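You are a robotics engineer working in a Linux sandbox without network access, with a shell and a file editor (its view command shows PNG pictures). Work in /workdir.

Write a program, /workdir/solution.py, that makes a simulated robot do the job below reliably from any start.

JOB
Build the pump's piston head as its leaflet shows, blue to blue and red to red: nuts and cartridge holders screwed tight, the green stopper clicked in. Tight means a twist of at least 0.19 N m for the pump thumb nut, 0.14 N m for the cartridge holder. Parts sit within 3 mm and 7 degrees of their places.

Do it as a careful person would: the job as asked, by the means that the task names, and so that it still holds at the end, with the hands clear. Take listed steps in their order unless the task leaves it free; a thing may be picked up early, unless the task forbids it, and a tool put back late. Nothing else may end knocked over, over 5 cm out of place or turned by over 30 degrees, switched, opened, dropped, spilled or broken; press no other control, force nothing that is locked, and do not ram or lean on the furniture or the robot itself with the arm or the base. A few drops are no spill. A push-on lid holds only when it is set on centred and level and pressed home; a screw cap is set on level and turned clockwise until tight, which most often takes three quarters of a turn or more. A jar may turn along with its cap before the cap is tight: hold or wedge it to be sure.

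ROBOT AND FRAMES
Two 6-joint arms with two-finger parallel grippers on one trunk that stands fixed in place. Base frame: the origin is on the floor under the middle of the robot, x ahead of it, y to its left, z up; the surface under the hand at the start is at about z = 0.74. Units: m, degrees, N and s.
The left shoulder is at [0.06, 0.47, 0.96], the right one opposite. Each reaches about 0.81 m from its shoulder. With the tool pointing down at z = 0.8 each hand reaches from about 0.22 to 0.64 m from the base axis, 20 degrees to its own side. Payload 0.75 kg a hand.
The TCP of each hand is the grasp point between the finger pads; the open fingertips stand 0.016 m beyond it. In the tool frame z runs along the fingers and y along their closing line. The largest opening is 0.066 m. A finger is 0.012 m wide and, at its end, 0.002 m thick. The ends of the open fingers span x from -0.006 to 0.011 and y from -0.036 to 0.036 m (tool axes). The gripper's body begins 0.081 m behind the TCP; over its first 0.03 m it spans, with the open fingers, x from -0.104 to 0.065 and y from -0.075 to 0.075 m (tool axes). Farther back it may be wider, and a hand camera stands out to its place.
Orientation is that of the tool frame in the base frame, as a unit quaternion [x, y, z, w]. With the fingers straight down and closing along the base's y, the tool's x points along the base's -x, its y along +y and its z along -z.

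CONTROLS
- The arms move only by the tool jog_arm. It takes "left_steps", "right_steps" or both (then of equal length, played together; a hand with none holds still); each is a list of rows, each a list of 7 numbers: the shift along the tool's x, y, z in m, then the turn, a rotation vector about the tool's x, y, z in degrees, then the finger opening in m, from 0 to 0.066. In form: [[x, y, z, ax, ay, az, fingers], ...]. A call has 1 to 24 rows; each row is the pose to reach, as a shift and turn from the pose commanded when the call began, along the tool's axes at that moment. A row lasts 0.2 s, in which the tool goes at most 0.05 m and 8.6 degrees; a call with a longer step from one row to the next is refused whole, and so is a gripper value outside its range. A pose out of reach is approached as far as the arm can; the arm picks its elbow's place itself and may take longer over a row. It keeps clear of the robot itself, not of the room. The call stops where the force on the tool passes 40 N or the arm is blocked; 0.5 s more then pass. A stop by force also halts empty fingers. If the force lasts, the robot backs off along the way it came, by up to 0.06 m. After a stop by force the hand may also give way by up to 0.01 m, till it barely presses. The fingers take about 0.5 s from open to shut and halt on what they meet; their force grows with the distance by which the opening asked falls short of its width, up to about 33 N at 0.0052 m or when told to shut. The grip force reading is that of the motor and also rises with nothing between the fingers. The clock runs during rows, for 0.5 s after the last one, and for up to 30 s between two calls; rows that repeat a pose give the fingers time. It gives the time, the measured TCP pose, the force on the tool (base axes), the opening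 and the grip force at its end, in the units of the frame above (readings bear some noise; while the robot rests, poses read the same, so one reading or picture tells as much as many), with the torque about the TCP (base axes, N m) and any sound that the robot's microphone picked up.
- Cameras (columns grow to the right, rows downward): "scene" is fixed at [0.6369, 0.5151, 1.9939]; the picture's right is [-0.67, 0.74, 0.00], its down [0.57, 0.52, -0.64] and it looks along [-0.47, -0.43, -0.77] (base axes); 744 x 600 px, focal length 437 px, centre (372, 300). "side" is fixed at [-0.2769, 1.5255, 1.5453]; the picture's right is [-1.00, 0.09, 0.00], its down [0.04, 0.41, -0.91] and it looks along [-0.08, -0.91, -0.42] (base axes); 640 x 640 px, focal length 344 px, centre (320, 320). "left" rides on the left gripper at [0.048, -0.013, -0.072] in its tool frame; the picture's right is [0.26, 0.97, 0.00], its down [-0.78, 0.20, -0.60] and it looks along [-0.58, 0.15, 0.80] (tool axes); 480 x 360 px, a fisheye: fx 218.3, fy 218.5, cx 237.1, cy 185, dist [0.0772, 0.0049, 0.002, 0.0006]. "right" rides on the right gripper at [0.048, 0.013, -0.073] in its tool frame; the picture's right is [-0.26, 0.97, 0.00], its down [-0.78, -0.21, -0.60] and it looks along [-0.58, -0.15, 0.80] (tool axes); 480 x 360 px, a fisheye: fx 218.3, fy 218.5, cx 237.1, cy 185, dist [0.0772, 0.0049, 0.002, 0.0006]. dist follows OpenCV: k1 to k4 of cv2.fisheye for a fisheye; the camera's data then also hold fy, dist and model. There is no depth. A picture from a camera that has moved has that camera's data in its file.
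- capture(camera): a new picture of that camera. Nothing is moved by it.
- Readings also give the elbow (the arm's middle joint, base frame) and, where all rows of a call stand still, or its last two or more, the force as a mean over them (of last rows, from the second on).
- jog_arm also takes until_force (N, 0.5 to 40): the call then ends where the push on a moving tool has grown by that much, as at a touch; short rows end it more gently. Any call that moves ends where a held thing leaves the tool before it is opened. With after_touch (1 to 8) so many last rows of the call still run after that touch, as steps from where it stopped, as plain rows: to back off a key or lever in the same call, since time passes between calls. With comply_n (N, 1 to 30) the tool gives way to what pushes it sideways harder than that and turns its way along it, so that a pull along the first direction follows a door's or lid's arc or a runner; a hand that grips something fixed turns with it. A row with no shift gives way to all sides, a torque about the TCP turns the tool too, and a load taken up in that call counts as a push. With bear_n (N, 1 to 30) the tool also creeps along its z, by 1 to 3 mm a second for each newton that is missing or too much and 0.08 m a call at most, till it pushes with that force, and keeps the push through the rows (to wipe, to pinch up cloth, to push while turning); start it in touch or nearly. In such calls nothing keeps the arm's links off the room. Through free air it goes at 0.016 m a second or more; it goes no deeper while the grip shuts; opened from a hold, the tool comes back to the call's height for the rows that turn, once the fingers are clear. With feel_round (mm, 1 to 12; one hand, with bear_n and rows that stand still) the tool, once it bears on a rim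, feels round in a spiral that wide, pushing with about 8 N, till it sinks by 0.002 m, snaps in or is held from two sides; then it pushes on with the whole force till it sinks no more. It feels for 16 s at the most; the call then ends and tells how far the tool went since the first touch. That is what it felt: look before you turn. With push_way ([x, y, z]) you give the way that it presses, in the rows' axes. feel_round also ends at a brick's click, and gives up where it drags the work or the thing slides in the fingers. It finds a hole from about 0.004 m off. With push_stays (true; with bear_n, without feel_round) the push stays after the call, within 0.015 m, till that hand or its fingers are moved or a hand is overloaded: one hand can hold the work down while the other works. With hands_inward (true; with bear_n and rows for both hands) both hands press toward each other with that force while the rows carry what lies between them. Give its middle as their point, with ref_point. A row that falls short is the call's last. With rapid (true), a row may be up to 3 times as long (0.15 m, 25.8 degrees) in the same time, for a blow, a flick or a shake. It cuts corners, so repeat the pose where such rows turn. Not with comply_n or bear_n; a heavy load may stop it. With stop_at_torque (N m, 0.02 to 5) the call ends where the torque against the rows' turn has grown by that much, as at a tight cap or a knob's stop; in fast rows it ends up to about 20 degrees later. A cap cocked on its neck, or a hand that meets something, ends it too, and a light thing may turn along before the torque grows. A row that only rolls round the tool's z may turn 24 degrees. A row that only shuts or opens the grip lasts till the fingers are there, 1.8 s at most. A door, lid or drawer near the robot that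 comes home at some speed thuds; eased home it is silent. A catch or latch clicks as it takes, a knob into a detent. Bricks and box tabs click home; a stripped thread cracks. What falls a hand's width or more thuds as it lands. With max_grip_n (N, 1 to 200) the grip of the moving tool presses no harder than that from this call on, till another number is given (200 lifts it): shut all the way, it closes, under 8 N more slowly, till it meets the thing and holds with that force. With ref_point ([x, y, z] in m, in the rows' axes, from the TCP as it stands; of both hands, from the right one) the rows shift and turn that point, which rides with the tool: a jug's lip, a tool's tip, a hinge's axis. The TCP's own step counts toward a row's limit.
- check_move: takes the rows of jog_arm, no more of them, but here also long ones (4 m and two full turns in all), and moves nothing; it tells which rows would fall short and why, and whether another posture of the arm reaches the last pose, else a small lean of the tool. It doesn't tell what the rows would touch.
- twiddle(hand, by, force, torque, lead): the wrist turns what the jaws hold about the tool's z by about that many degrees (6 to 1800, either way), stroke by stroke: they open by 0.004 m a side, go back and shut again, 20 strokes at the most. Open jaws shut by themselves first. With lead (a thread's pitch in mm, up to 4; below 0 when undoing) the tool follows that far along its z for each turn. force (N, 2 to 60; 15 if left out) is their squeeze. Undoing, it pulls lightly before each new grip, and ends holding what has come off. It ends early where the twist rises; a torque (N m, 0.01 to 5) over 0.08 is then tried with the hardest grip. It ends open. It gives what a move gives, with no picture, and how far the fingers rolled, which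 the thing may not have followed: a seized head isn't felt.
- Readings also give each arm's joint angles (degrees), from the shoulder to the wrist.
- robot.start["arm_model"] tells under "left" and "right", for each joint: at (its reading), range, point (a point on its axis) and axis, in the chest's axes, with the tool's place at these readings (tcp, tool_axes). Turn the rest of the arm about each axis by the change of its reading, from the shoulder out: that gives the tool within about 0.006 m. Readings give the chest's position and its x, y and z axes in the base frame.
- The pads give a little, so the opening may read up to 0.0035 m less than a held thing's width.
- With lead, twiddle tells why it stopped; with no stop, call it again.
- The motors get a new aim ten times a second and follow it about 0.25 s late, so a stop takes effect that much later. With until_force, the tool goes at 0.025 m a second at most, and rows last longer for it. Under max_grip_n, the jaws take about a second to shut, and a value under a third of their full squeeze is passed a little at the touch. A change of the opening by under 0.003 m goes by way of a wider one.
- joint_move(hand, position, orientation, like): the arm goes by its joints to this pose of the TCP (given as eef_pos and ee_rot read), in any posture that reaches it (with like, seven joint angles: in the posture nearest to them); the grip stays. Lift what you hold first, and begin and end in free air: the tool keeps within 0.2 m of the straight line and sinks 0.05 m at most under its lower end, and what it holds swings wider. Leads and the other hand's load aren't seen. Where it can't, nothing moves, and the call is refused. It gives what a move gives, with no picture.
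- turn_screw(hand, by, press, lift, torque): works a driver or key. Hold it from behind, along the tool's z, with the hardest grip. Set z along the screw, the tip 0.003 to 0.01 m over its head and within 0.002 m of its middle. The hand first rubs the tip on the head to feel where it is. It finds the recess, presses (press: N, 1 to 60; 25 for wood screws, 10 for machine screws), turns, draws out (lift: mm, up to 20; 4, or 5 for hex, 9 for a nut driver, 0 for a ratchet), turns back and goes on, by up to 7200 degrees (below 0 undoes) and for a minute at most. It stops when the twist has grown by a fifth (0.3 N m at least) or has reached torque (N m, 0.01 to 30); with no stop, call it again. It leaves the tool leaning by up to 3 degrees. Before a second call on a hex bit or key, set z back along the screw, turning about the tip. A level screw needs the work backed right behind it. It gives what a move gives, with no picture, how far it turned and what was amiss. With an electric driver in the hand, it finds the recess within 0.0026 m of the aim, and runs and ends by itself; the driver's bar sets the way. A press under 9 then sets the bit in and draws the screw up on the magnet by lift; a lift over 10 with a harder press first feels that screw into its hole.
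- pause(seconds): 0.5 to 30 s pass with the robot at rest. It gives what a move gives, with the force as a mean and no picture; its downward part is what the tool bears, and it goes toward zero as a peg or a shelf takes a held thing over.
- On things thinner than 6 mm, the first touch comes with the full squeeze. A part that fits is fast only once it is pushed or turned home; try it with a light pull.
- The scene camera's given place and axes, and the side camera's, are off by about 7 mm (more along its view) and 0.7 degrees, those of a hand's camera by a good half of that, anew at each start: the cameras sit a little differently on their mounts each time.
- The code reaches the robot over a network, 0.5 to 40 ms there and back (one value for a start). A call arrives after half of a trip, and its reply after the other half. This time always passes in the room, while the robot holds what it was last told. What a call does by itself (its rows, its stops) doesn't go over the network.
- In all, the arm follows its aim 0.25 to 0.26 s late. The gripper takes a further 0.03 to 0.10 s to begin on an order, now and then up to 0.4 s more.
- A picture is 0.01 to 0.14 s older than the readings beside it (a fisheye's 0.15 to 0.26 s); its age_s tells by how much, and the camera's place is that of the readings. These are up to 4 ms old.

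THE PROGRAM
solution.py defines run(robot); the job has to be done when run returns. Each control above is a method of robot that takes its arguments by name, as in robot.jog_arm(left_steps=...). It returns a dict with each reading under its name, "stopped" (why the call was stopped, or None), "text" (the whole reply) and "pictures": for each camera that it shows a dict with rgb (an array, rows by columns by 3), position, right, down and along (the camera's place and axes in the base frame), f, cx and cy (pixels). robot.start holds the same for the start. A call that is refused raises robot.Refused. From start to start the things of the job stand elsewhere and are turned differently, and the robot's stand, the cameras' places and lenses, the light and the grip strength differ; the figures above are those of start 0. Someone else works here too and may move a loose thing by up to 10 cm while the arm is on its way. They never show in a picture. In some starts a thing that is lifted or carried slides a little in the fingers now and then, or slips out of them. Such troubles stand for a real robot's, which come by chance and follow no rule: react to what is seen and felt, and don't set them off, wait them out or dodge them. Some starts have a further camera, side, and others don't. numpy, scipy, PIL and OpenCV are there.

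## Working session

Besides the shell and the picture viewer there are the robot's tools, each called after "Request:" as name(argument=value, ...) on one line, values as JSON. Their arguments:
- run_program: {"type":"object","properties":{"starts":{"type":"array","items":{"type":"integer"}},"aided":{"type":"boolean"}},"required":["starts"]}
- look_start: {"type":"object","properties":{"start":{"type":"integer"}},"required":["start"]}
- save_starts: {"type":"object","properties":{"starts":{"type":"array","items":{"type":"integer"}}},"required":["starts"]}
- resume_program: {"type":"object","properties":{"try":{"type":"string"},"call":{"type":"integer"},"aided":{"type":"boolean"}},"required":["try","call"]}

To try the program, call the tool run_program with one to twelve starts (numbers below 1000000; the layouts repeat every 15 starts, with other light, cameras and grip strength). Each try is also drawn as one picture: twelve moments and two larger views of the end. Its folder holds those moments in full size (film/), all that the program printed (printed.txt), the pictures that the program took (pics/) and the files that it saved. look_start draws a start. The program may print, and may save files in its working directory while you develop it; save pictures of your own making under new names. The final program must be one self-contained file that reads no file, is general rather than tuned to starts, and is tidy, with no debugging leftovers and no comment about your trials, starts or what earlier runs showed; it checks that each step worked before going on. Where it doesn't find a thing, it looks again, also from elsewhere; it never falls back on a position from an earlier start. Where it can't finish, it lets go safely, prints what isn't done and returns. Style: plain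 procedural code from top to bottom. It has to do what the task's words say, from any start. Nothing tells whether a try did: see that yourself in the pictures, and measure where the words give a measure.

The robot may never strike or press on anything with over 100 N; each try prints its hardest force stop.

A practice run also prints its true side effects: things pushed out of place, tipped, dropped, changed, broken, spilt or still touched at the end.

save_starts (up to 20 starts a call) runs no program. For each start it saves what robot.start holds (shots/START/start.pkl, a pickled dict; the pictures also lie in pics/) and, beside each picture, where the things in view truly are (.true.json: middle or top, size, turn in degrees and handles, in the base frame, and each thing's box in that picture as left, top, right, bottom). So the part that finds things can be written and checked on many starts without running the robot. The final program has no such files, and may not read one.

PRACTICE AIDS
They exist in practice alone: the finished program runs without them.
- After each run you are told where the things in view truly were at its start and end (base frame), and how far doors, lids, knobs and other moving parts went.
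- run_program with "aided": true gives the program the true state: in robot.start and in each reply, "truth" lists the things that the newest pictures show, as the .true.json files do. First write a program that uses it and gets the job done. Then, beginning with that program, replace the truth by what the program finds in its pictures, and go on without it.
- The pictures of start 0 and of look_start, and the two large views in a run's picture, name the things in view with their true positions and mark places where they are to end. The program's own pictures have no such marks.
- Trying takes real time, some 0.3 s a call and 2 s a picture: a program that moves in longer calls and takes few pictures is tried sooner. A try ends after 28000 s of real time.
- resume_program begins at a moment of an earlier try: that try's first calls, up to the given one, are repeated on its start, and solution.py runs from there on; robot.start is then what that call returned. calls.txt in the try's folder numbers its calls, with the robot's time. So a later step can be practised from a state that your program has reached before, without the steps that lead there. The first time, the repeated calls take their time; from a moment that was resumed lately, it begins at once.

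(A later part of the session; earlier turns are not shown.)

```bash
cd /workdir && cat src/60_planning.py src/80_handling.py
```

```text
# ---------------------------------------------------------------- planning

# The middle of the fingertips' edge, where a part is pinched, in the tool's frame.
TIP = np.array([2.6, 0, 15]) * MM
REGRIP_COST = 6


def hand_balls(opening):
    """Balls (x, y, z, radius) that fill the gripper, in the tool's frame."""
    balls = [(53, -12, -86, 15), (53, 12, -86, 15), (-85, 0, -110, 30), (-50, 0, -108, 28)]
    balls += [(0, 0, z, 42) for z in (-135, -170, -205)]
    balls += [(x, y, -98, 19) for x in (-15, 15) for y in (-60, -40, -20, 0, 20, 40, 60)]
    levels = (-82, -51, -38, 16)
    for z in (14.8, 12.5, 9.5, 6, 1.5, -4, -11, -19, -28, -38, -50, -62, -74):
        back, front = np.interp(z, levels, (-20, -26, -22, -2)), np.interp(z, levels, (19, 27, 19, 7.5))
        inner, outer = np.interp(z, levels, (6, 6, 5.5, 0)), np.interp(z, levels, (26.5, 26.5, 26, 2))
        half = (outer - inner) / 2
        balls += [(x, side * (opening / 2 / MM + inner + half), z, 1.1 * half)
                  for x in np.linspace(back + half, front - half, 4) for side in (-1, 1)]
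    return np.array(balls) * MM


def part_balls(kind):
    """Balls that cover a part, in its own frame."""
    radius = min(kind.radius, 0.02)
    ends = max(kind.long / 2 - radius, 0)
    return np.array([(x, y, z, 1.2 * radius) for x in {radius - kind.radius, kind.radius - radius}
                     for y in np.unique(np.linspace(-ends, ends, 7))
                     for z in np.linspace(0, kind.height, 3 + int(kind.height / radius))[1:-1]])


def placed_balls(poses, balls):
    """Balls of a frame, for each of its poses."""
    centres = balls[:, :3] @ np.swapaxes(poses[..., :3, :3], -1, -2) + poses[..., None, :3, 3]
    return np.concatenate([centres, np.broadcast_to(balls[:, 3:], (*centres.shape[:-1], 1))], -1)


def gaps(balls, bodies, far=0.03):
    """Each ball's distance from the nearest body, up to far."""
    flat = balls.reshape(-1, 4)
    gap = np.full(len(flat), far)
    for body in bodies:
        boxes, cones = body.shape.boxes, body.shape.cones
        radii = cones[:, 4:].max(1)
        centres = np.vstack([boxes[:, :3], np.c_[cones[:, :2], cones[:, 2:4].mean(1)]])
        halves = np.vstack([boxes[:, 3:], np.c_[radii, radii, (cones[:, 3] - cones[:, 2]) / 2]])
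        local = within(body.T, flat[:, :3])
        near = np.flatnonzero(((local + flat[:, 3:] + far > (centres - halves).min(0))
                               & (local - flat[:, 3:] - far < (centres + halves).max(0))).all(1))
        for index, (centre, half) in enumerate(zip(centres, halves)):
            offset = np.abs(local[near] - centre)
            beyond = offset - half if index < len(boxes) else np.c_[length(offset[:, :2]), offset[:, 2]] - half[1:]
            distance = length(np.maximum(beyond, 0)) + np.minimum(beyond.max(1), 0)
            gap[near] = np.minimum(gap[near], distance - flat[near, 3])
    return gap.reshape(balls.shape[:-1])


def obstacles(*ignored):
    return [TRUNK, cell.table, cell.tray, cell.leaflet] + without(cell.parts, *ignored)


def hand_axes(azimuth, lean):
    """Tool axes with the fingers pointing down, leaning towards azimuth and closing level."""
    return rot_z(azimuth) @ rot_y(np.pi - lean)


def joint_line(arm, start, end):
    """Postures from start to end, close enough for a row each."""
    poses = [chain(arm, start + share * (end - start))[0] for share in np.linspace(0, 1, 7)]
    steps = np.array([step_between(a, b) for a, b in zip(poses, poses[1:])])
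    count = 1 + int(6 * max(length(steps[:, :3]).max() / 0.04, length(steps[:, 3:]).max() / (7.5 * DEG)))
    return [start + (end - start) * (i + 1) / count for i in range(count)]


def raised(arm, q, rise):
    """The posture with the tool higher by rise, drawn in where the arm would not reach."""
    T = shifted(chain(arm, q)[0], rise * UP)
    wrist = T[:3, 3] - HAND * T[:3, 2] - arm.shoulder
    excess = max(length(wrist[:2]) - np.sqrt(max(0.59 ** 2 - wrist[2] ** 2, 0.04)), 0)
    return np.clip(posture(arm, shifted(T, -excess * unit(wrist * (1, 1, 0)))), JOINT_LOW, JOINT_HIGH)


def route_gaps(arm, route):
    """The room round the hand and its load at and between the postures of a route."""
    balls = hand_balls(max(arm.opening, arm.asked))
    if arm.load:
        balls = np.vstack([balls, placed_balls(arm.hold, part_balls(arm.load.kind))])
    fine = [a + share * (b - a) for a, b in zip(route, route[1:]) for share in (0, 1 / 3, 2 / 3)] + route[-1:]
    poses = np.array([chain(arm, q)[0] for q in fine])
    return gaps(placed_balls(poses, balls), obstacles(arm.load)).min(1)


def travel(arm, goal):
    """Takes the hand to a true pose by the lowest route that keeps clear of everything."""
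    start, end = arm.q, motor_angles(arm, goal)
    levels = [chain(arm, q)[0][2, 3] for q in (start, end)]
    best, least = None, np.inf
    for top in (0, max(levels), *(max(levels) + np.array([0.03, 0.06, 0.1, 0.14, 0.19]))):
        corners = [start] + [raised(arm, q, top - z) for q, z in zip((start, end), levels) if top > z + 0.005] + [end]
        route = [start] + [q for a, b in zip(corners, corners[1:]) for q in joint_line(arm, a, b)]
        room = route_gaps(arm, route)
        steps = np.arange(len(room)) * 1.5 * MM
        wanted = np.minimum(np.minimum(room[0] + steps, room[-1] + steps[::-1]) - 3 * MM, 0.022)
        lack = (wanted - room).max()
        if lack < least - MM:
            best, least = route, lack
        if lack <= 0:
            break
    if least > 0.02 or leeway(end) < -4 * DEG:
        raise Trouble(f"the {arm.hand} arm has no free way")
    follow(arm, best[1:-1] + [0.7 * best[-1] + 0.3 * best[-2], best[-1]])
    arm.parked = False
    if not arm.aim_known:
        restate(arm, end)


def park(arm):
    """Takes a hand up and out to its own side."""
    side = SIDE[arm.hand]
    if not arm.parked:
        travel(arm, pose((0.36, 0.52 * side, 0.98), hand_axes(10 * DEG * side, 10 * DEG)))
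        arm.parked = True


def grip_pose(azimuth, lean, point, cant=0.0):
    """The tool's pose when its fingertips pinch this point, with one finger lower by cant.

    Leaning fingertips pinch nearer their lower corner, so that a round part is not squeezed out ahead of them.
    """
    axes = hand_axes(azimuth, lean) @ rot_x(cant)
    return pose(point - axes @ TIP + rot_z(azimuth) @ (3.5 * np.sin(lean), 0, 2 * abs(np.sin(lean))) * MM, axes)


def grip_table(kind):
    """All grips in a part's frame, by lean and azimuth."""
    leans = (np.arange(-45, 66, 5) if kind.long else np.arange(-60, 91, 5)) * DEG
    azimuths, cants = ((-90, 90), range(-20, 21, 4)) if kind.long else (range(-180, 180, 10), [0])
    return np.array([[grip_pose(azimuth * DEG, lean, kind.grip_height * UP, cant * DEG)
                      for azimuth in azimuths for cant in cants] for lean in leans])


def stance_costs(arm, tools, opening, rise, part, lenient=False):
    """How awkward each tool pose is for handling a part; infinite where it, or one higher by rise, can't be taken."""
    costs = np.full(tools.shape[:-2], np.inf)
    q = posture(arm, tools)
    if leeway(q).max() < -5 * DEG:
        return costs
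    typical = q.reshape(-1, 6)[np.argmin(np.abs(q[..., 3]) + np.abs(q[..., 5]) - 5 * leeway(q))]
    # The arm's error counts as a shift of the wrist and as offsets of its three joints.
    shift, offsets = np.linalg.solve(np.c_[np.eye(6, 3), jacobian(arm, typical)[:, 3:]],
                                     pose_error(arm, typical)).reshape(2, 3)
    q, higher = (posture(arm, pose(up * UP - shift) @ tools) - np.r_[0, 0, 0, offsets] for up in (0, rise))
    spare = np.minimum(leeway(q), leeway(higher))
    usable = spare > -4 * DEG * lenient
    balls = hand_balls(opening)
    room = np.minimum(gaps(placed_balls(tools[usable], balls), obstacles(part)),
                      gaps(placed_balls(tools[usable], hand_balls(part.kind.grip_width)), [cell.tray]))
    room /= 1 + length(balls[:, :3] - TIP) / 0.07
    crowding = np.exp(-np.maximum(room, -2 * MM) / (1.3 * MM)) @ np.minimum(0.4 + balls[:, 3] / (2 * MM), 5)
    stretch = (2.5 if part.kind.long else 0.7) * np.exp((outreach(q[usable])[1] - 0.58) / 0.02)
    costs[usable] = (np.where(room.min(1, initial=1) > -1.5 * MM * lenient, crowding, np.inf) + stretch
                     + 2 * np.exp(-spare[usable] / (4 * DEG)) + 0.3 * q[usable, 3] ** 2 + 0.15 * q[usable, 5] ** 2)
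    return costs


def grip_costs(arm, part, T, rise, slack):
    """The cost of each grip in the table, with the part at T and the jaws wider than it by slack."""
    table = part.kind.table
    leaning = 2 * (1 + table[..., 2, 2]) + 3 * np.maximum(table[..., 2, 0], 0) + 14 * np.sqrt(np.abs(table[..., 2, 1]))
    return leaning + stance_costs(arm, T @ table, min(part.kind.grip_width + slack, WIDEST), rise, part)


def resting_places(part):
    """Poses on the tray's floor where a part can be put down with room around it."""
    kind = part.kind
    turns = [rot_z(yaw * DEG) for yaw in range(0, 360, 30)]
    attitudes = [pose(axes=turn) for turn in (turns if kind.long else turns[:1])]
    if tilt(part.T) > 60 * DEG:
        attitudes += [pose(kind.radius * UP, turn @ rot_x(np.pi / 2)) @ pose(-kind.height / 2 * UP) for turn in turns]
    places = []
    for attitude, y in itertools.product(attitudes, (-0.26, -0.13, 0, 0.13)):
        spots = floor_points(plan_grid((-0.18, y), (0.06, y + 0.13), 0.012)).reshape(-1, 3)
        poses = np.array([shifted(attitude, spot) for spot in spots])
        balls = placed_balls(poses, part_balls(kind))
        local = within(cell.tray.T, balls[..., :3])[..., :2]
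        rim = np.minimum(local - TRAY_LOW, TRAY_HIGH - local).min(-1) - balls[..., 3] - 5 * MM
        fixtures = SimpleNamespace(T=cell.tray.T, shape=FIXTURES)
        room = np.minimum(gaps(balls, [fixtures] + without(cell.parts, part), 0.06), 2 * rim).min(1)
        if room.max() > 6 * MM:
            places.append(poses[room.argmax()])
    return places


def carrying_costs(part, poses, rise, slack):
    """Costs by pose, arm and grip. A round part may be turned at will, so only its best azimuth counts."""
    costs = np.array([[grip_costs(arm, part, T, rise, slack) for arm in cell.arms.values()] for T in poses])
    return costs if part.kind.long else costs.min(-1, keepdims=True)


def plan_carry(part, seats):
    """The arm and grip for the next carry of a part: to one of the seats, or to a resting place on its way.

    A resting place lets the other arm take over, or the same arm with a better grip.
    Grips like one that has already been tried are shunned.
    """
    taking = np.array([grip_costs(arm, part, part.T, 0.035, 0.014) for arm in cell.arms.values()])
    for tried in cell.tried:
        taking += 3 * np.exp(-(((part.T @ part.kind.table - tried) / (1, 0.6, 1, 0.03)) ** 2).sum((-1, -2)))
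    rise = part.kind.hood + part.kind.entry - part.kind.release + 0.02
    targets, leaving = list(seats), carrying_costs(part, seats, rise, 0.008)
    rests = resting_places(part) if (taking + leaving).min() > taking.min() + leaving.min() + REGRIP_COST else []
    if rests:
        resting = carrying_costs(part, rests, 0.035, 0.014)
        onward = leaving
        for _ in range(3):
            remaining = (resting + onward.min(0)).min((1, 2, 3), keepdims=True)
            onward = np.concatenate([leaving, resting + REGRIP_COST + remaining])
        targets, leaving = targets + rests, onward
    total = taking + leaving
    target, arm, *grip = np.unravel_index(total.argmin(), total.shape)
    return SimpleNamespace(cost=total.min(), part=part, arm=cell.arms[HANDS[arm]], grip=part.kind.table[tuple(grip)],
                           target=targets[target], direct=target < len(seats))


def heading_costs(arm, target, rise):
    """The target pose, turned in all ways about the held part's axis, and how awkward each is for arm and camera."""
    part = arm.load
    turns = [0] if part.kind.long else np.arange(0, 360, 5) * DEG
    targets = np.array([target @ pose(axes=rot_z(turn)) for turn in turns])
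    tools = targets @ inverse(arm.hold)
    costs = stance_costs(arm, tools, arm.opening + 0.008, rise, part, lenient=True)
    foot = carried(target, [rot_z(turn) @ (9 * MM, 0, 9 * MM) for turn in turns])
    for index in np.flatnonzero(costs < costs.min() + 6):
        costs[index] += 6 * hidden((tools[index] @ arm.mount)[:3, 3], foot, without(cell.parts, part)).mean()
    return targets, costs


def plan_strokes(part, seat):
    """The arm, lean and range of azimuths with which a part is best turned on its seat."""
    centre = carried(seat, part.kind.grip_height * UP)
    leans, azimuths = np.arange(0, 56, 5) * DEG, np.arange(-170, 171, 10) * DEG
    tools = np.array([[grip_pose(azimuth, lean, centre) for azimuth in azimuths] for lean in leans])
    plans = []
    for arm in cell.arms.values():
        table = stance_costs(arm, tools, part.kind.grip_width + 0.013, 0.01, part)
        for (lean, costs), limit in itertools.product(zip(leans, table), (3, 5, 12)):
            ends = np.flatnonzero(np.diff(np.r_[False, costs < limit, False])).reshape(-1, 2)
            plans += [SimpleNamespace(arm=arm, lean=lean, azimuths=azimuths[first:last][::-1],
                                      merit=min(azimuths[last - 1] - azimuths[first], np.pi) - lean - limit / 5)
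                      for first, last in ends if last > first + 3]
    if not plans:
        raise Trouble(f"no hand can turn the {part.name}")
    return max(plans, key=lambda plan: plan.merit)

# ---------------------------------------------------------------- handling parts

# Offsets with which a part feels for its guide: away from the camera, which it judges worst, and sideways.
FEELING = np.array([(0, 0), (0, 0), (-1.3, 0), (1.3, 0), (-0.5, 1.2), (-0.5, -1.2), (-2.6, 0), (2.6, 0)]) * MM


def see_part(arm, part):
    """Looks at a part that is not held and fits it anew. Raises Trouble if it isn't there or close by."""
    view, fits = look(arm), []
    rise, lean = (0.3, 0.3) if tilt(part.T) < 3 * DEG else (2, 3)
    for far, reaches, belief in ((2.5, (8, 3, 3), 1), (7, (26, 8, 3, 3), 0.85)):
        doubt = (spread((far, far, rise), (lean, lean, far if part.kind.long else lean))
                 + spread_at(view.spread, part.T[:3, 3] - view.C[:3, 3]))
        fit = fit_part([view], part.name, part.T, doubt, [cell.tray] + without(cell.parts, part), reaches)
        fits.append((belief * fit.quality, fit))
    quality, seen = max(fits, key=lambda each: each[0])
    if quality < 0.35:
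        raise Trouble(f"the {part.name} is not where it was expected")
    part.T = seen.T


def gripping(arm):
    """Tells whether the fingers are shut on something as wide as their part; a canted block reads wider."""
    return -5 * MM < arm.opening - arm.width < (9 if holds_block(arm) else 2.5) * MM


def check_grip(arm):
    if not gripping(arm):
        raise Trouble(f"the {arm.hand} hand doesn't hold the {arm.load.name}")


def clicked():
    return any("snap" in sound or "click" in sound for sound in cell.sounds)


def see_hold(arm):
    """Looks how the held part sits in the fingers. It counts as slid only if that fits the picture much better."""
    check_grip(arm)
    part, view = arm.load, look(arm)
    tool = view.C @ inverse(arm.mount)
    prior, fits = tool @ arm.hold, []
    for slid, reaches, belief in ((0, (4, 3, 3), 1), (2.2, (10, 3, 3), 0.9), (5, (20, 8, 3, 3), 0.8)):
        doubt = respread(tool[:3, :3], arm.hold_spread + slid ** 2 * spread((1, 0.15, 1), (0.8, 2.4, 0.3)))
        doubt = spread_at(doubt, prior[:3, 3] - carried(tool, TIP))
        fit = fit_part([view], part.name, prior, doubt, [cell.tray] + without(cell.parts, part), reaches)
        fits.append((belief * fit.quality, fit))
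    seen = max(fits, key=lambda each: each[0])[1]
    part.T, arm.hold, arm.hold_spread = seen.T, inverse(tool) @ seen.T, spread((0.5, 0.3, 0.5), (1, 1.5, 0.4))
    return step_between(prior, seen.T)


def reach_down(arm, goal):
    """Lowers the open fingers round a part."""
    glide(arm, shifted(goal, 1.5 * MM * UP), 0.012)
    if (tool_pose(arm) - goal)[2, 3] > 10 * MM:
        raise Trouble(f"the {arm.hand} hand is held up")
    settle(arm, pose(TIP), goal @ pose(TIP), 1.5 * MM)


def take(plan):
    """Goes to a part, looks at it closely and grips it."""
    arm, part, width = plan.arm, plan.part, plan.part.kind.grip_width
    if np.isinf(plan.cost):
        raise Trouble(f"no hand can get the {part.name} to its place")
    cell.tried.append(part.T @ plan.grip)
    park(cell.arms[OTHER[arm.hand]])
    arm.asked = min(width + 0.024, WIDEST)
    travel(arm, shifted(part.T @ plan.grip, 0.035 * UP))
    see_part(arm, part)
    arm.asked = min(width + 0.014, WIDEST)
    reach_down(arm, part.T @ plan.grip)
    set_grip(arm, 0)
    arm.load, arm.width, arm.hold = part, width, inverse(tool_pose(arm)) @ part.T
    arm.hold[1, 3] -= carried(arm.hold @ plan.grip, TIP)[1]
    arm.hold_spread = spread((1.2, 0.7, 1), (1.5 + abs(plan.grip[2, 1]) / DEG, 2, 1))
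    check_grip(arm)


def lift(arm, height=0.035):
    follow(arm, joint_line(arm, arm.q, raised(arm, arm.q, height / 3))
           + joint_line(arm, raised(arm, arm.q, height / 3), raised(arm, arm.q, height)), free=False)


def held_height(arm, target):
    return (tool_pose(arm) @ arm.hold - target)[2, 3]


def hover(arm, place):
    """Brings the held part to just over a place, looks at it and centres it. If the arm sags, it is aimed higher."""
    height = 6 * MM
    for _ in range(3):
        glide(arm, shifted(place, height * UP) @ inverse(arm.hold), 0.006)
        if held_height(arm, place) > 2.5 * MM:
            break
        height += min(5 * MM - held_height(arm, place), 4 * MM)
    see_hold(arm)
    settle(arm, arm.hold, shifted(place, 3.3 * MM * UP), 0.7 * MM)


def line_up(arm, target, rise, hood=0.0):
    """Brings the held part to just over a place that is higher than target by rise. Gives that place."""
    for _ in range(3):
        targets, costs = heading_costs(arm, target, rise + hood + 0.02)
        if np.isinf(costs.min()):
            raise Trouble(f"the {arm.load.name} sits awkwardly in the fingers")
        entry = shifted(targets[costs.argmin()], rise * UP)
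        travel(arm, shifted(entry, (hood + 0.02) * UP) @ inverse(arm.hold))
        if length(see_hold(arm)[3:]) < 4 * DEG:
            break
    for level in sorted({hood, 0.0}, reverse=True):
        hover(arm, shifted(entry, level * UP))
    return entry


def work_in(arm, entry, depth):
    """Lowers the held part along its guide with a light push. Gives how far below entry it got.

    Where it is held up, it is raised a little, looked at and set down again, farther off each time.
    Once it is in the guide's chamfer, a harder push centres it.
    """
    away = rot_z(heading((entry - tool_pose(arm) @ arm.mount)[:3, 3]))[:, :2]
    reached = 0.0
    for attempt, offset in enumerate(FEELING):
        place, stalls = shifted(entry, away @ offset), 0
        if attempt:
            hover(arm, shifted(place, -reached * UP))
            if tilt(arm.load.T) > 7 * DEG:
                break
        reached = -held_height(arm, entry)
        while stalls < 2 + (reached > 1.8 * MM):
            if reached > 4.5 * MM and not stalls:
                sink(arm, min(depth - reached + 3 * MM, 6 * MM + reached / 3))
            else:
                steer(arm, arm.hold, place, press=(5 + 3 * stalls * (reached > 1.8 * MM)) * MM)
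            check_grip(arm)
            before, reached = reached, -held_height(arm, entry)
            if reached > depth - 1.5 * MM or clicked():
                return reached
            stalls = 0 if reached > before + 0.8 * MM else stalls + 1
        if reached > max(depth - (5 if attempt else 2.5) * MM, 5 * MM):
            break
    return reached


def let_go(arm):
    """Opens the fingers without any push left in the arm, and lifts them off."""
    relax(arm)
    set_grip(arm, max(arm.width, arm.opening) + 0.009)
    if arm.load:
        arm.load.T, arm.load = tool_pose(arm) @ arm.hold, None
    lift(arm, 0.04)


def put_down(arm, place):
    """Sets the held part down on the tray."""
    part = arm.load
    place = line_up(arm, place, 0)
    for _ in range(3):
        steer(arm, arm.hold, place, press=2 * MM)
        if held_height(arm, place) < 0.8 * MM:
            break
    let_go(arm)
    part.T = place
    see_part(arm, part)


def see_seated(arm, part, seat):
    """Looks how a part that was let go stands on its guide."""
    view = look(arm)
    seen = fit_seated([view], part.name, seat, (part.T - seat)[2, 3], [cell.tray] + without(cell.parts, part))
    if seen.match < 0.45:
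        raise Trouble(f"the {part.name} is not on its guide")
    part.T, part.fitted = seen.T, True


def perched(part, seat):
    """Tells whether a part rests on the entry of its guide and has not gone in."""
    return (part.T - seat)[2, 3] > part.kind.entry - 1.5 * MM or tilt(part.T) > 6 * DEG


def press_down(arm, seat):
    """Presses the held part harder and harder, until it is on its seat or, if it is the stopper, clicks."""
    for push in (5, 9, 14, 20):
        if clicked() or (arm.load.name != "stopper" and held_height(arm, seat) < MM):
            return
        sink(arm, push * MM)


def set_in(arm, target):
    """Sets the held part on its guide. Where it finds no way in, it is lifted, looked at and lined up again."""
    part, kind = arm.load, arm.load.kind
    depth, seat = kind.entry - kind.release, shifted(target, -kind.release * UP)
    cell.sounds = []
    for _ in range(3):
        reached = work_in(arm, line_up(arm, target, depth, kind.hood), depth)
        if reached > np.clip(4.5 * MM, depth - 6 * MM, depth - 1.5 * MM) or clicked():
            break
        lift(arm, max(reached + kind.hood, 0) + 0.02)
        see_hold(arm)
    else:
        raise Trouble(f"the {part.name} does not go in")
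    if part.name == "stopper":
        press_down(arm, seat)
    let_go(arm)
    see_seated(arm, part, seat)


def push_home(part, seat):
    """Grips a part again and presses it down, if it hangs on its guide or, being the stopper, has not clicked."""
    for _ in range(3):
        if (part.T - seat)[2, 3] < 2.2 * MM and (part.name != "stopper" or clicked()):
            return
        plan = plan_carry(part, [seat])
        take(plan)
        press_down(plan.arm, seat)
        let_go(plan.arm)
        see_seated(plan.arm, part, seat)
    raise Trouble(f"the {part.name} does not go home")
```

```bash
cd /workdir && cat src/45_looking.py src/90_job.py src/85_screwing.py
```

```text
# ---------------------------------------------------------------- looking

# One finger in the tool's frame, in millimetres, with y counted from its pad: sharp edges and two hulls.
FINGER_EDGES = np.array([[(6.65, 0.08, 15.76), (-1.41, 0, 15.58)], [(-1.41, 0, 15.58), (-22.96, 5.94, -44.49)],
                         [(7.98, 1.83, 16.96), (15.18, 16.98, -18.49)], [(2.11, 1.89, -2.36), (-15.93, 6.86, -52.57)],
                         [(2.11, 1.89, -2.36), (10.35, 6.14, -43.96)]])
FINGER_HULLS = [np.array([(7, 0, 16), (-2, 0, 16), (8.5, 2.5, 16), (-2, 2.5, 16), (18.5, 5.5, -38), (18.5, 26, -38),
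                          (-25, 6, -48), (-25, 26, -40)]),
                np.array([(x, y, z) for y in (6, 26.5) for x, z in
                          ((18, -37), (25.5, -45), (27, -51), (24, -57), (19, -82), (-20, -82), (-26, -50))])]


def drawn_mount(hand):
    """The camera's pose in the tool's frame by the drawing."""
    side = SIDE[hand]
    axes = np.array([(0.256 * side, 0.9666, 0), (-0.7754, 0.2053 * side, -0.5972), (-0.5772, 0.153 * side, 0.8021)])
    return pose((0.0483, -0.0122 * side, -0.0729), Rotation.from_matrix(axes.T).as_matrix())


def fit_mount(arm, pictures):
    """Finds how the camera sits on the hand from pictures of its wide open fingers, starting from many guesses."""
    lines = [(edge + (0, WIDEST / 2 / MM, 0)) * (1, side, 1) for edge in FINGER_EDGES for side in (-1, 1)]
    fingers = SimpleNamespace(T=np.eye(4), shape=shape(lines=lines))
    drawn, fits = drawn_mount(arm.hand), []
    views = [develop(picture, drawn) for picture in pictures]
    for offset in itertools.product(np.arange(-10, 11, 5) * MM, repeat=3):
        mount = drawn @ pose(offset)
        for reach in (20, 8, 3, 3):
            for view in views:
                view.C = mount
            sets = [(view, *visible_edges(view, [fingers], [], 5)[:2]) for view in views]
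            step, _, merit = register(sets, mount[:3, 3], step_between(drawn, mount), spread(3.5, 0.3), reach)
            mount = moved(mount, -step)
        fits.append((merit.mean(), mount))
    arm.mount = max(fits, key=lambda each: each[0])[1]


def hand_view(arm, picture):
    """A view of a hand's picture with the fingers masked, placed where the arm is taken to be."""
    view = develop(picture, arm.mount)
    fingers = np.zeros(view.clear.shape, np.uint8)
    for hull, side in itertools.product(FINGER_HULLS, (-1, 1)):
        corners = (hull * MM + (0, arm.opening / 2, 0)) * (1, side, 1)
        points = np.vstack([(corners[:, None] * share + corners * (1 - share)).reshape(-1, 3) for share in (0.25, 0.5)])
        cv2.fillConvexPoly(fingers, cv2.convexHull(project(view, points).round().astype(np.int32)), 1)
    view.clear *= 1 - cv2.dilate(fingers, np.ones((5, 5), np.uint8))
    tool = tool_pose(arm)
    view.arm, view.q, view.C = arm, arm.q, tool @ arm.mount
    view.spread = spread_at(pose_doubt(arm) + spread(0.35, 0.15), view.C[:3, 3] - tool[:3, 3])
    return view


def locate(view):
    """Fits a view to the tray and the pump's blocks. A good fit becomes a fix for its arm."""
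    arm, prior, doubt = view.arm, view.C, view.spread
    reaches = (40, 16, 8, 3)[np.searchsorted((-2.5, -1.2), -np.sqrt(doubt[3:, 3:].trace()) / DEG):]
    landmarks = [cell.tray] + [part for part in cell.parts if part.fitted and len(part.shape.boxes)]
    fit_camera(view, landmarks, without(cell.parts, *landmarks), 2 * doubt, reaches)
    view.located = view.match > 0.45 and view.support > 25
    if not view.located:
        view.C, view.spread = prior, doubt
        return
    tool = view.C @ inverse(arm.mount)
    arm.fixes.append(SimpleNamespace(q=view.q, error=step_between(chain(arm, view.q)[0], tool),
                                     spread=spread_at(view.spread, tool[:3, 3] - view.C[:3, 3]) + spread(0.15, 0.08)))
    weigh_fixes(arm)


def balance(view):
    """Sets view.tint (hue, saturation and value, with the table's grey as white) and view.dots (dark spots)."""
    places = plan_grid((-0.24, -0.5), (0.11, 0.5), 0.01)
    pixels = project(view, floor_points(places))
    expected = np.where(on_tray(places)[..., None], TRAY_COLOUR, 1)
    ratios = (sample(view.image, pixels) / expected)[sample(view.clear, pixels) > 0.99]
    white = np.median(ratios, axis=0) if len(ratios) else view.image.mean((0, 1))
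    view.tint = cv2.cvtColor((view.image / white).astype(np.float32), cv2.COLOR_RGB2HSV)
    filled = cv2.morphologyEx(view.tint[..., 2], cv2.MORPH_CLOSE, cv2.getStructuringElement(cv2.MORPH_ELLIPSE, (13, 13)))
    view.dots = cv2.dilate(1 - view.tint[..., 2] / (filled + 0.01), np.ones((3, 3)))


def look(arm):
    """Takes a picture with a hand's camera and locates it."""
    view = hand_view(arm, cell.robot.capture(camera=arm.hand)["pictures"][arm.hand])
    if arm.load:
        arm.load.T = tool_pose(arm) @ arm.hold
    locate(view)
    balance(view)
    return view

# ---------------------------------------------------------------- the job

def wake(robot):
    """Sets up what is known before anything has been seen."""
    cell.drive = SimpleNamespace(name="drive block", T=np.eye(4), shape=DRIVE, fitted=True)
    cell.robot, cell.parts, cell.sounds = robot, [cell.drive], []
    cell.arms = {hand: SimpleNamespace(hand=hand, shoulder=np.array([0.06, 0.47 * SIDE[hand], 0.96]), fixes=[],
                                       lags=np.zeros((2, 6)), mount=drawn_mount(hand), asked=WIDEST, load=None,
                                       parked=False) for hand in HANDS}
    cell.tray, cell.table = SimpleNamespace(T=np.eye(4), shape=TRAY), SimpleNamespace(T=np.eye(4), shape=TABLE)
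    for kind in KINDS.values():
        kind.table = grip_table(kind)
    take_readings(robot.start)
    for arm in cell.arms.values():
        weigh_fixes(arm)


def put_aside(arm):
    """Puts the held part down on the nearest free place that the arm can get it to."""
    part = arm.load
    part.T = tool_pose(arm) @ arm.hold
    over_block = length(within(cell.tray.T, part.T[:3, 3])[:2]) < 0.07
    lift(arm, 0.02 + over_block * (part.kind.entry + part.kind.hood))
    for place in sorted(resting_places(part), key=lambda T: length((T - part.T)[:3, 3])):
        if np.isfinite(heading_costs(arm, place, 0.02)[1].min()):
            put_down(arm, place)
            return
    raise Trouble(f"there is no place for the {part.name}")


def free_hands():
    """Puts down whatever a hand still holds and takes both hands clear."""
    for arm in cell.arms.values():
        if arm.load and not arm.load.fitted and gripping(arm):
            put_aside(arm)
        elif not arm.parked:
            arm.load = None
            set_grip(arm, arm.opening + 0.01)
            lift(arm)
        park(arm)


def bring(name, seat, part):
    """Sets this part, or else a loose one of its kind, on its guide, by way of resting places if need be. Gives it."""
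    seats = [seat, seat @ pose(axes=rot_z(np.pi))] if name == "wash housing" else [seat]
    targets = [shifted(T, KINDS[name].release * UP) for T in seats]
    for _ in range(6):
        if part and part.fitted and not perched(part, seat):
            return part
        choice = [part] if part else [loose for loose in cell.parts if loose.name == name and not loose.fitted]
        if not choice:
            raise Trouble(f"no loose {name} is to be seen")
        plan = min((plan_carry(each, targets) for each in choice), key=lambda each: each.cost)
        part = plan.part
        take(plan)
        part.fitted = False
        lift(plan.arm)
        if plan.direct:
            set_in(plan.arm, plan.target)
        else:
            put_down(plan.arm, plan.target)
    raise Trouble(f"the {name} does not get to its place")


def fit(name, y):
    """Fits one part at this y on the drive block. After any trouble it goes on from what a new survey shows."""
    part, trouble, cell.tried = None, None, []
    for _ in range(8):
        try:
            if trouble:
                print(f"Looking again, as {trouble}.")
                free_hands()
                if part:
                    part.fitted = False
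                part = survey(name, y)
            seat = seat_pose(name, y)
            part = bring(name, seat, part)
            if part.kind.lead:
                screw_down(part, seat)
            else:
                push_home(part, seat)
            part.T = seat
            return
        except (Trouble, cell.robot.Refused) as error:
            trouble = error
    raise Trouble(trouble)


def run(robot):
    steps = [(name, y) for name, kind in KINDS.items() for y in kind.seats]
    wake(robot)
    try:
        meet_tray()
        survey()
        while steps:
            fit(*steps[0])
            steps.pop(0)
        print("The piston head is built.")
    except (Trouble, robot.Refused) as trouble:
        print(f"Gave up, as {trouble}. Not done: {', '.join(name for name, _ in steps)}.")
    for _ in range(3):
        try:
            free_hands()
            break
        except (Trouble, robot.Refused) as trouble:
            print(f"The hands are not clear yet, as {trouble}.")

# ---------------------------------------------------------------- screwing

def swing(plan, centre, end, pace):
    """Aims that swing the hand to this azimuth, with its fingertips at centre and the wrist going slowly."""
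    arm = plan.arm
    start = wrapped(heading(tool_pose(arm)[:3, 1]) - np.pi / 2)
    count = abs(end - start) * max(1 / pace, HAND * np.sin(plan.lean) / 0.018)
    return leading_aims(arm, arm.q, [motor_angles(arm, grip_pose(azimuth, plan.lean, centre))
                                     for azimuth in np.linspace(start, end, 2 + int(count))[1:]])


def regrip(plan, centre):
    """Opens the fingers, swings them back round their part and shuts them on it."""
    arm = plan.arm
    arm.way = np.zeros(6)
    rest = arm.q - joint_lag(arm, arm.q, arm.way)
    back = swing(plan, centre + MM * UP, plan.azimuths[0], 20 * DEG)
    send(arm, [rest] * 2 + back + back[-1:] * 2, [arm.width + 0.012] * (len(back) + 3) + [arm.width - 0.01], rapid=True)
    check_grip(arm)


def stroke(plan, centre, pace, twist):
    """Grips the part anew and turns it clockwise, by pace in each row. Tells whether this twist stopped it."""
    regrip(plan, centre)
    forth = swing(plan, centre, plan.azimuths[-1], pace)[:23]
    try:
        send(plan.arm, forth + forth[-1:], rapid=True, stop_at_torque=twist)
    except Trouble:
        if "torque" not in str(cell.reply["stopped"]):
            raise
        return True
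    return False


def screw_down(part, seat):
    """Runs a part down its thread with quick strokes, then tightens it slowly.

    It is tightened beyond the twist that is asked for, as far as the fingers hold on it.
    """
    plan = plan_strokes(part, seat)
    arm, kind = plan.arm, part.kind
    advance = kind.lead * (plan.azimuths[0] - plan.azimuths[-1]) / (2 * np.pi)
    home = carried(seat, kind.grip_height * UP)
    first, middle, last = (grip_pose(azimuth, plan.lean, home) for azimuth in np.linspace(*plan.azimuths[[0, -1]], 3))
    park(cell.arms[OTHER[arm.hand]])
    arm.asked, arm.width = kind.grip_width + 0.016, kind.grip_width
    for end in (last, first):
        travel(arm, shifted(end, 0.025 * UP))
        look(arm)
    stops = 0
    for _ in range(25):
        arm.asked = kind.grip_width + 0.016
        travel(arm, shifted(middle, 0.04 * UP))
        see_seated(arm, part, seat)
        gap = max((part.T - seat)[2, 3], 0)
        if stops and gap < (1.2 + 0.6 * stops) * MM:
            return
        if stops == 3 or perched(part, seat):
            break
        reach_down(arm, shifted(middle, gap * UP))
        arm.load, arm.hold = part, inverse(tool_pose(arm)) @ part.T
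        bias = 0.0
        for count in range(int((gap + 1.5 * MM) / advance)):
            rise = max(gap - count * advance, 0)
            centre = home + (rise - bias) * UP
            if stroke(plan, centre, 16 * DEG, kind.tight) and any(
                    stroke(plan, centre, 2.5 * DEG, kind.tight + margin) for margin in (0.1, 0.06, 0.02)):
                stops += 1
                break
            miss = carried(tool_pose(arm), TIP) - carried(last, TIP) - rise * UP
            if length(miss[:2]) > 5 * MM:
                break
            bias = np.clip(bias + 0.4 * miss[2], -4 * MM, 4 * MM)
        arm.load = None
        set_grip(arm, kind.grip_width + 0.012)
        if not arm.aim_known:
            guess_aim(arm)
        lift(arm, 0.03)
    raise Trouble(f"the {part.name} does not get tight")
```

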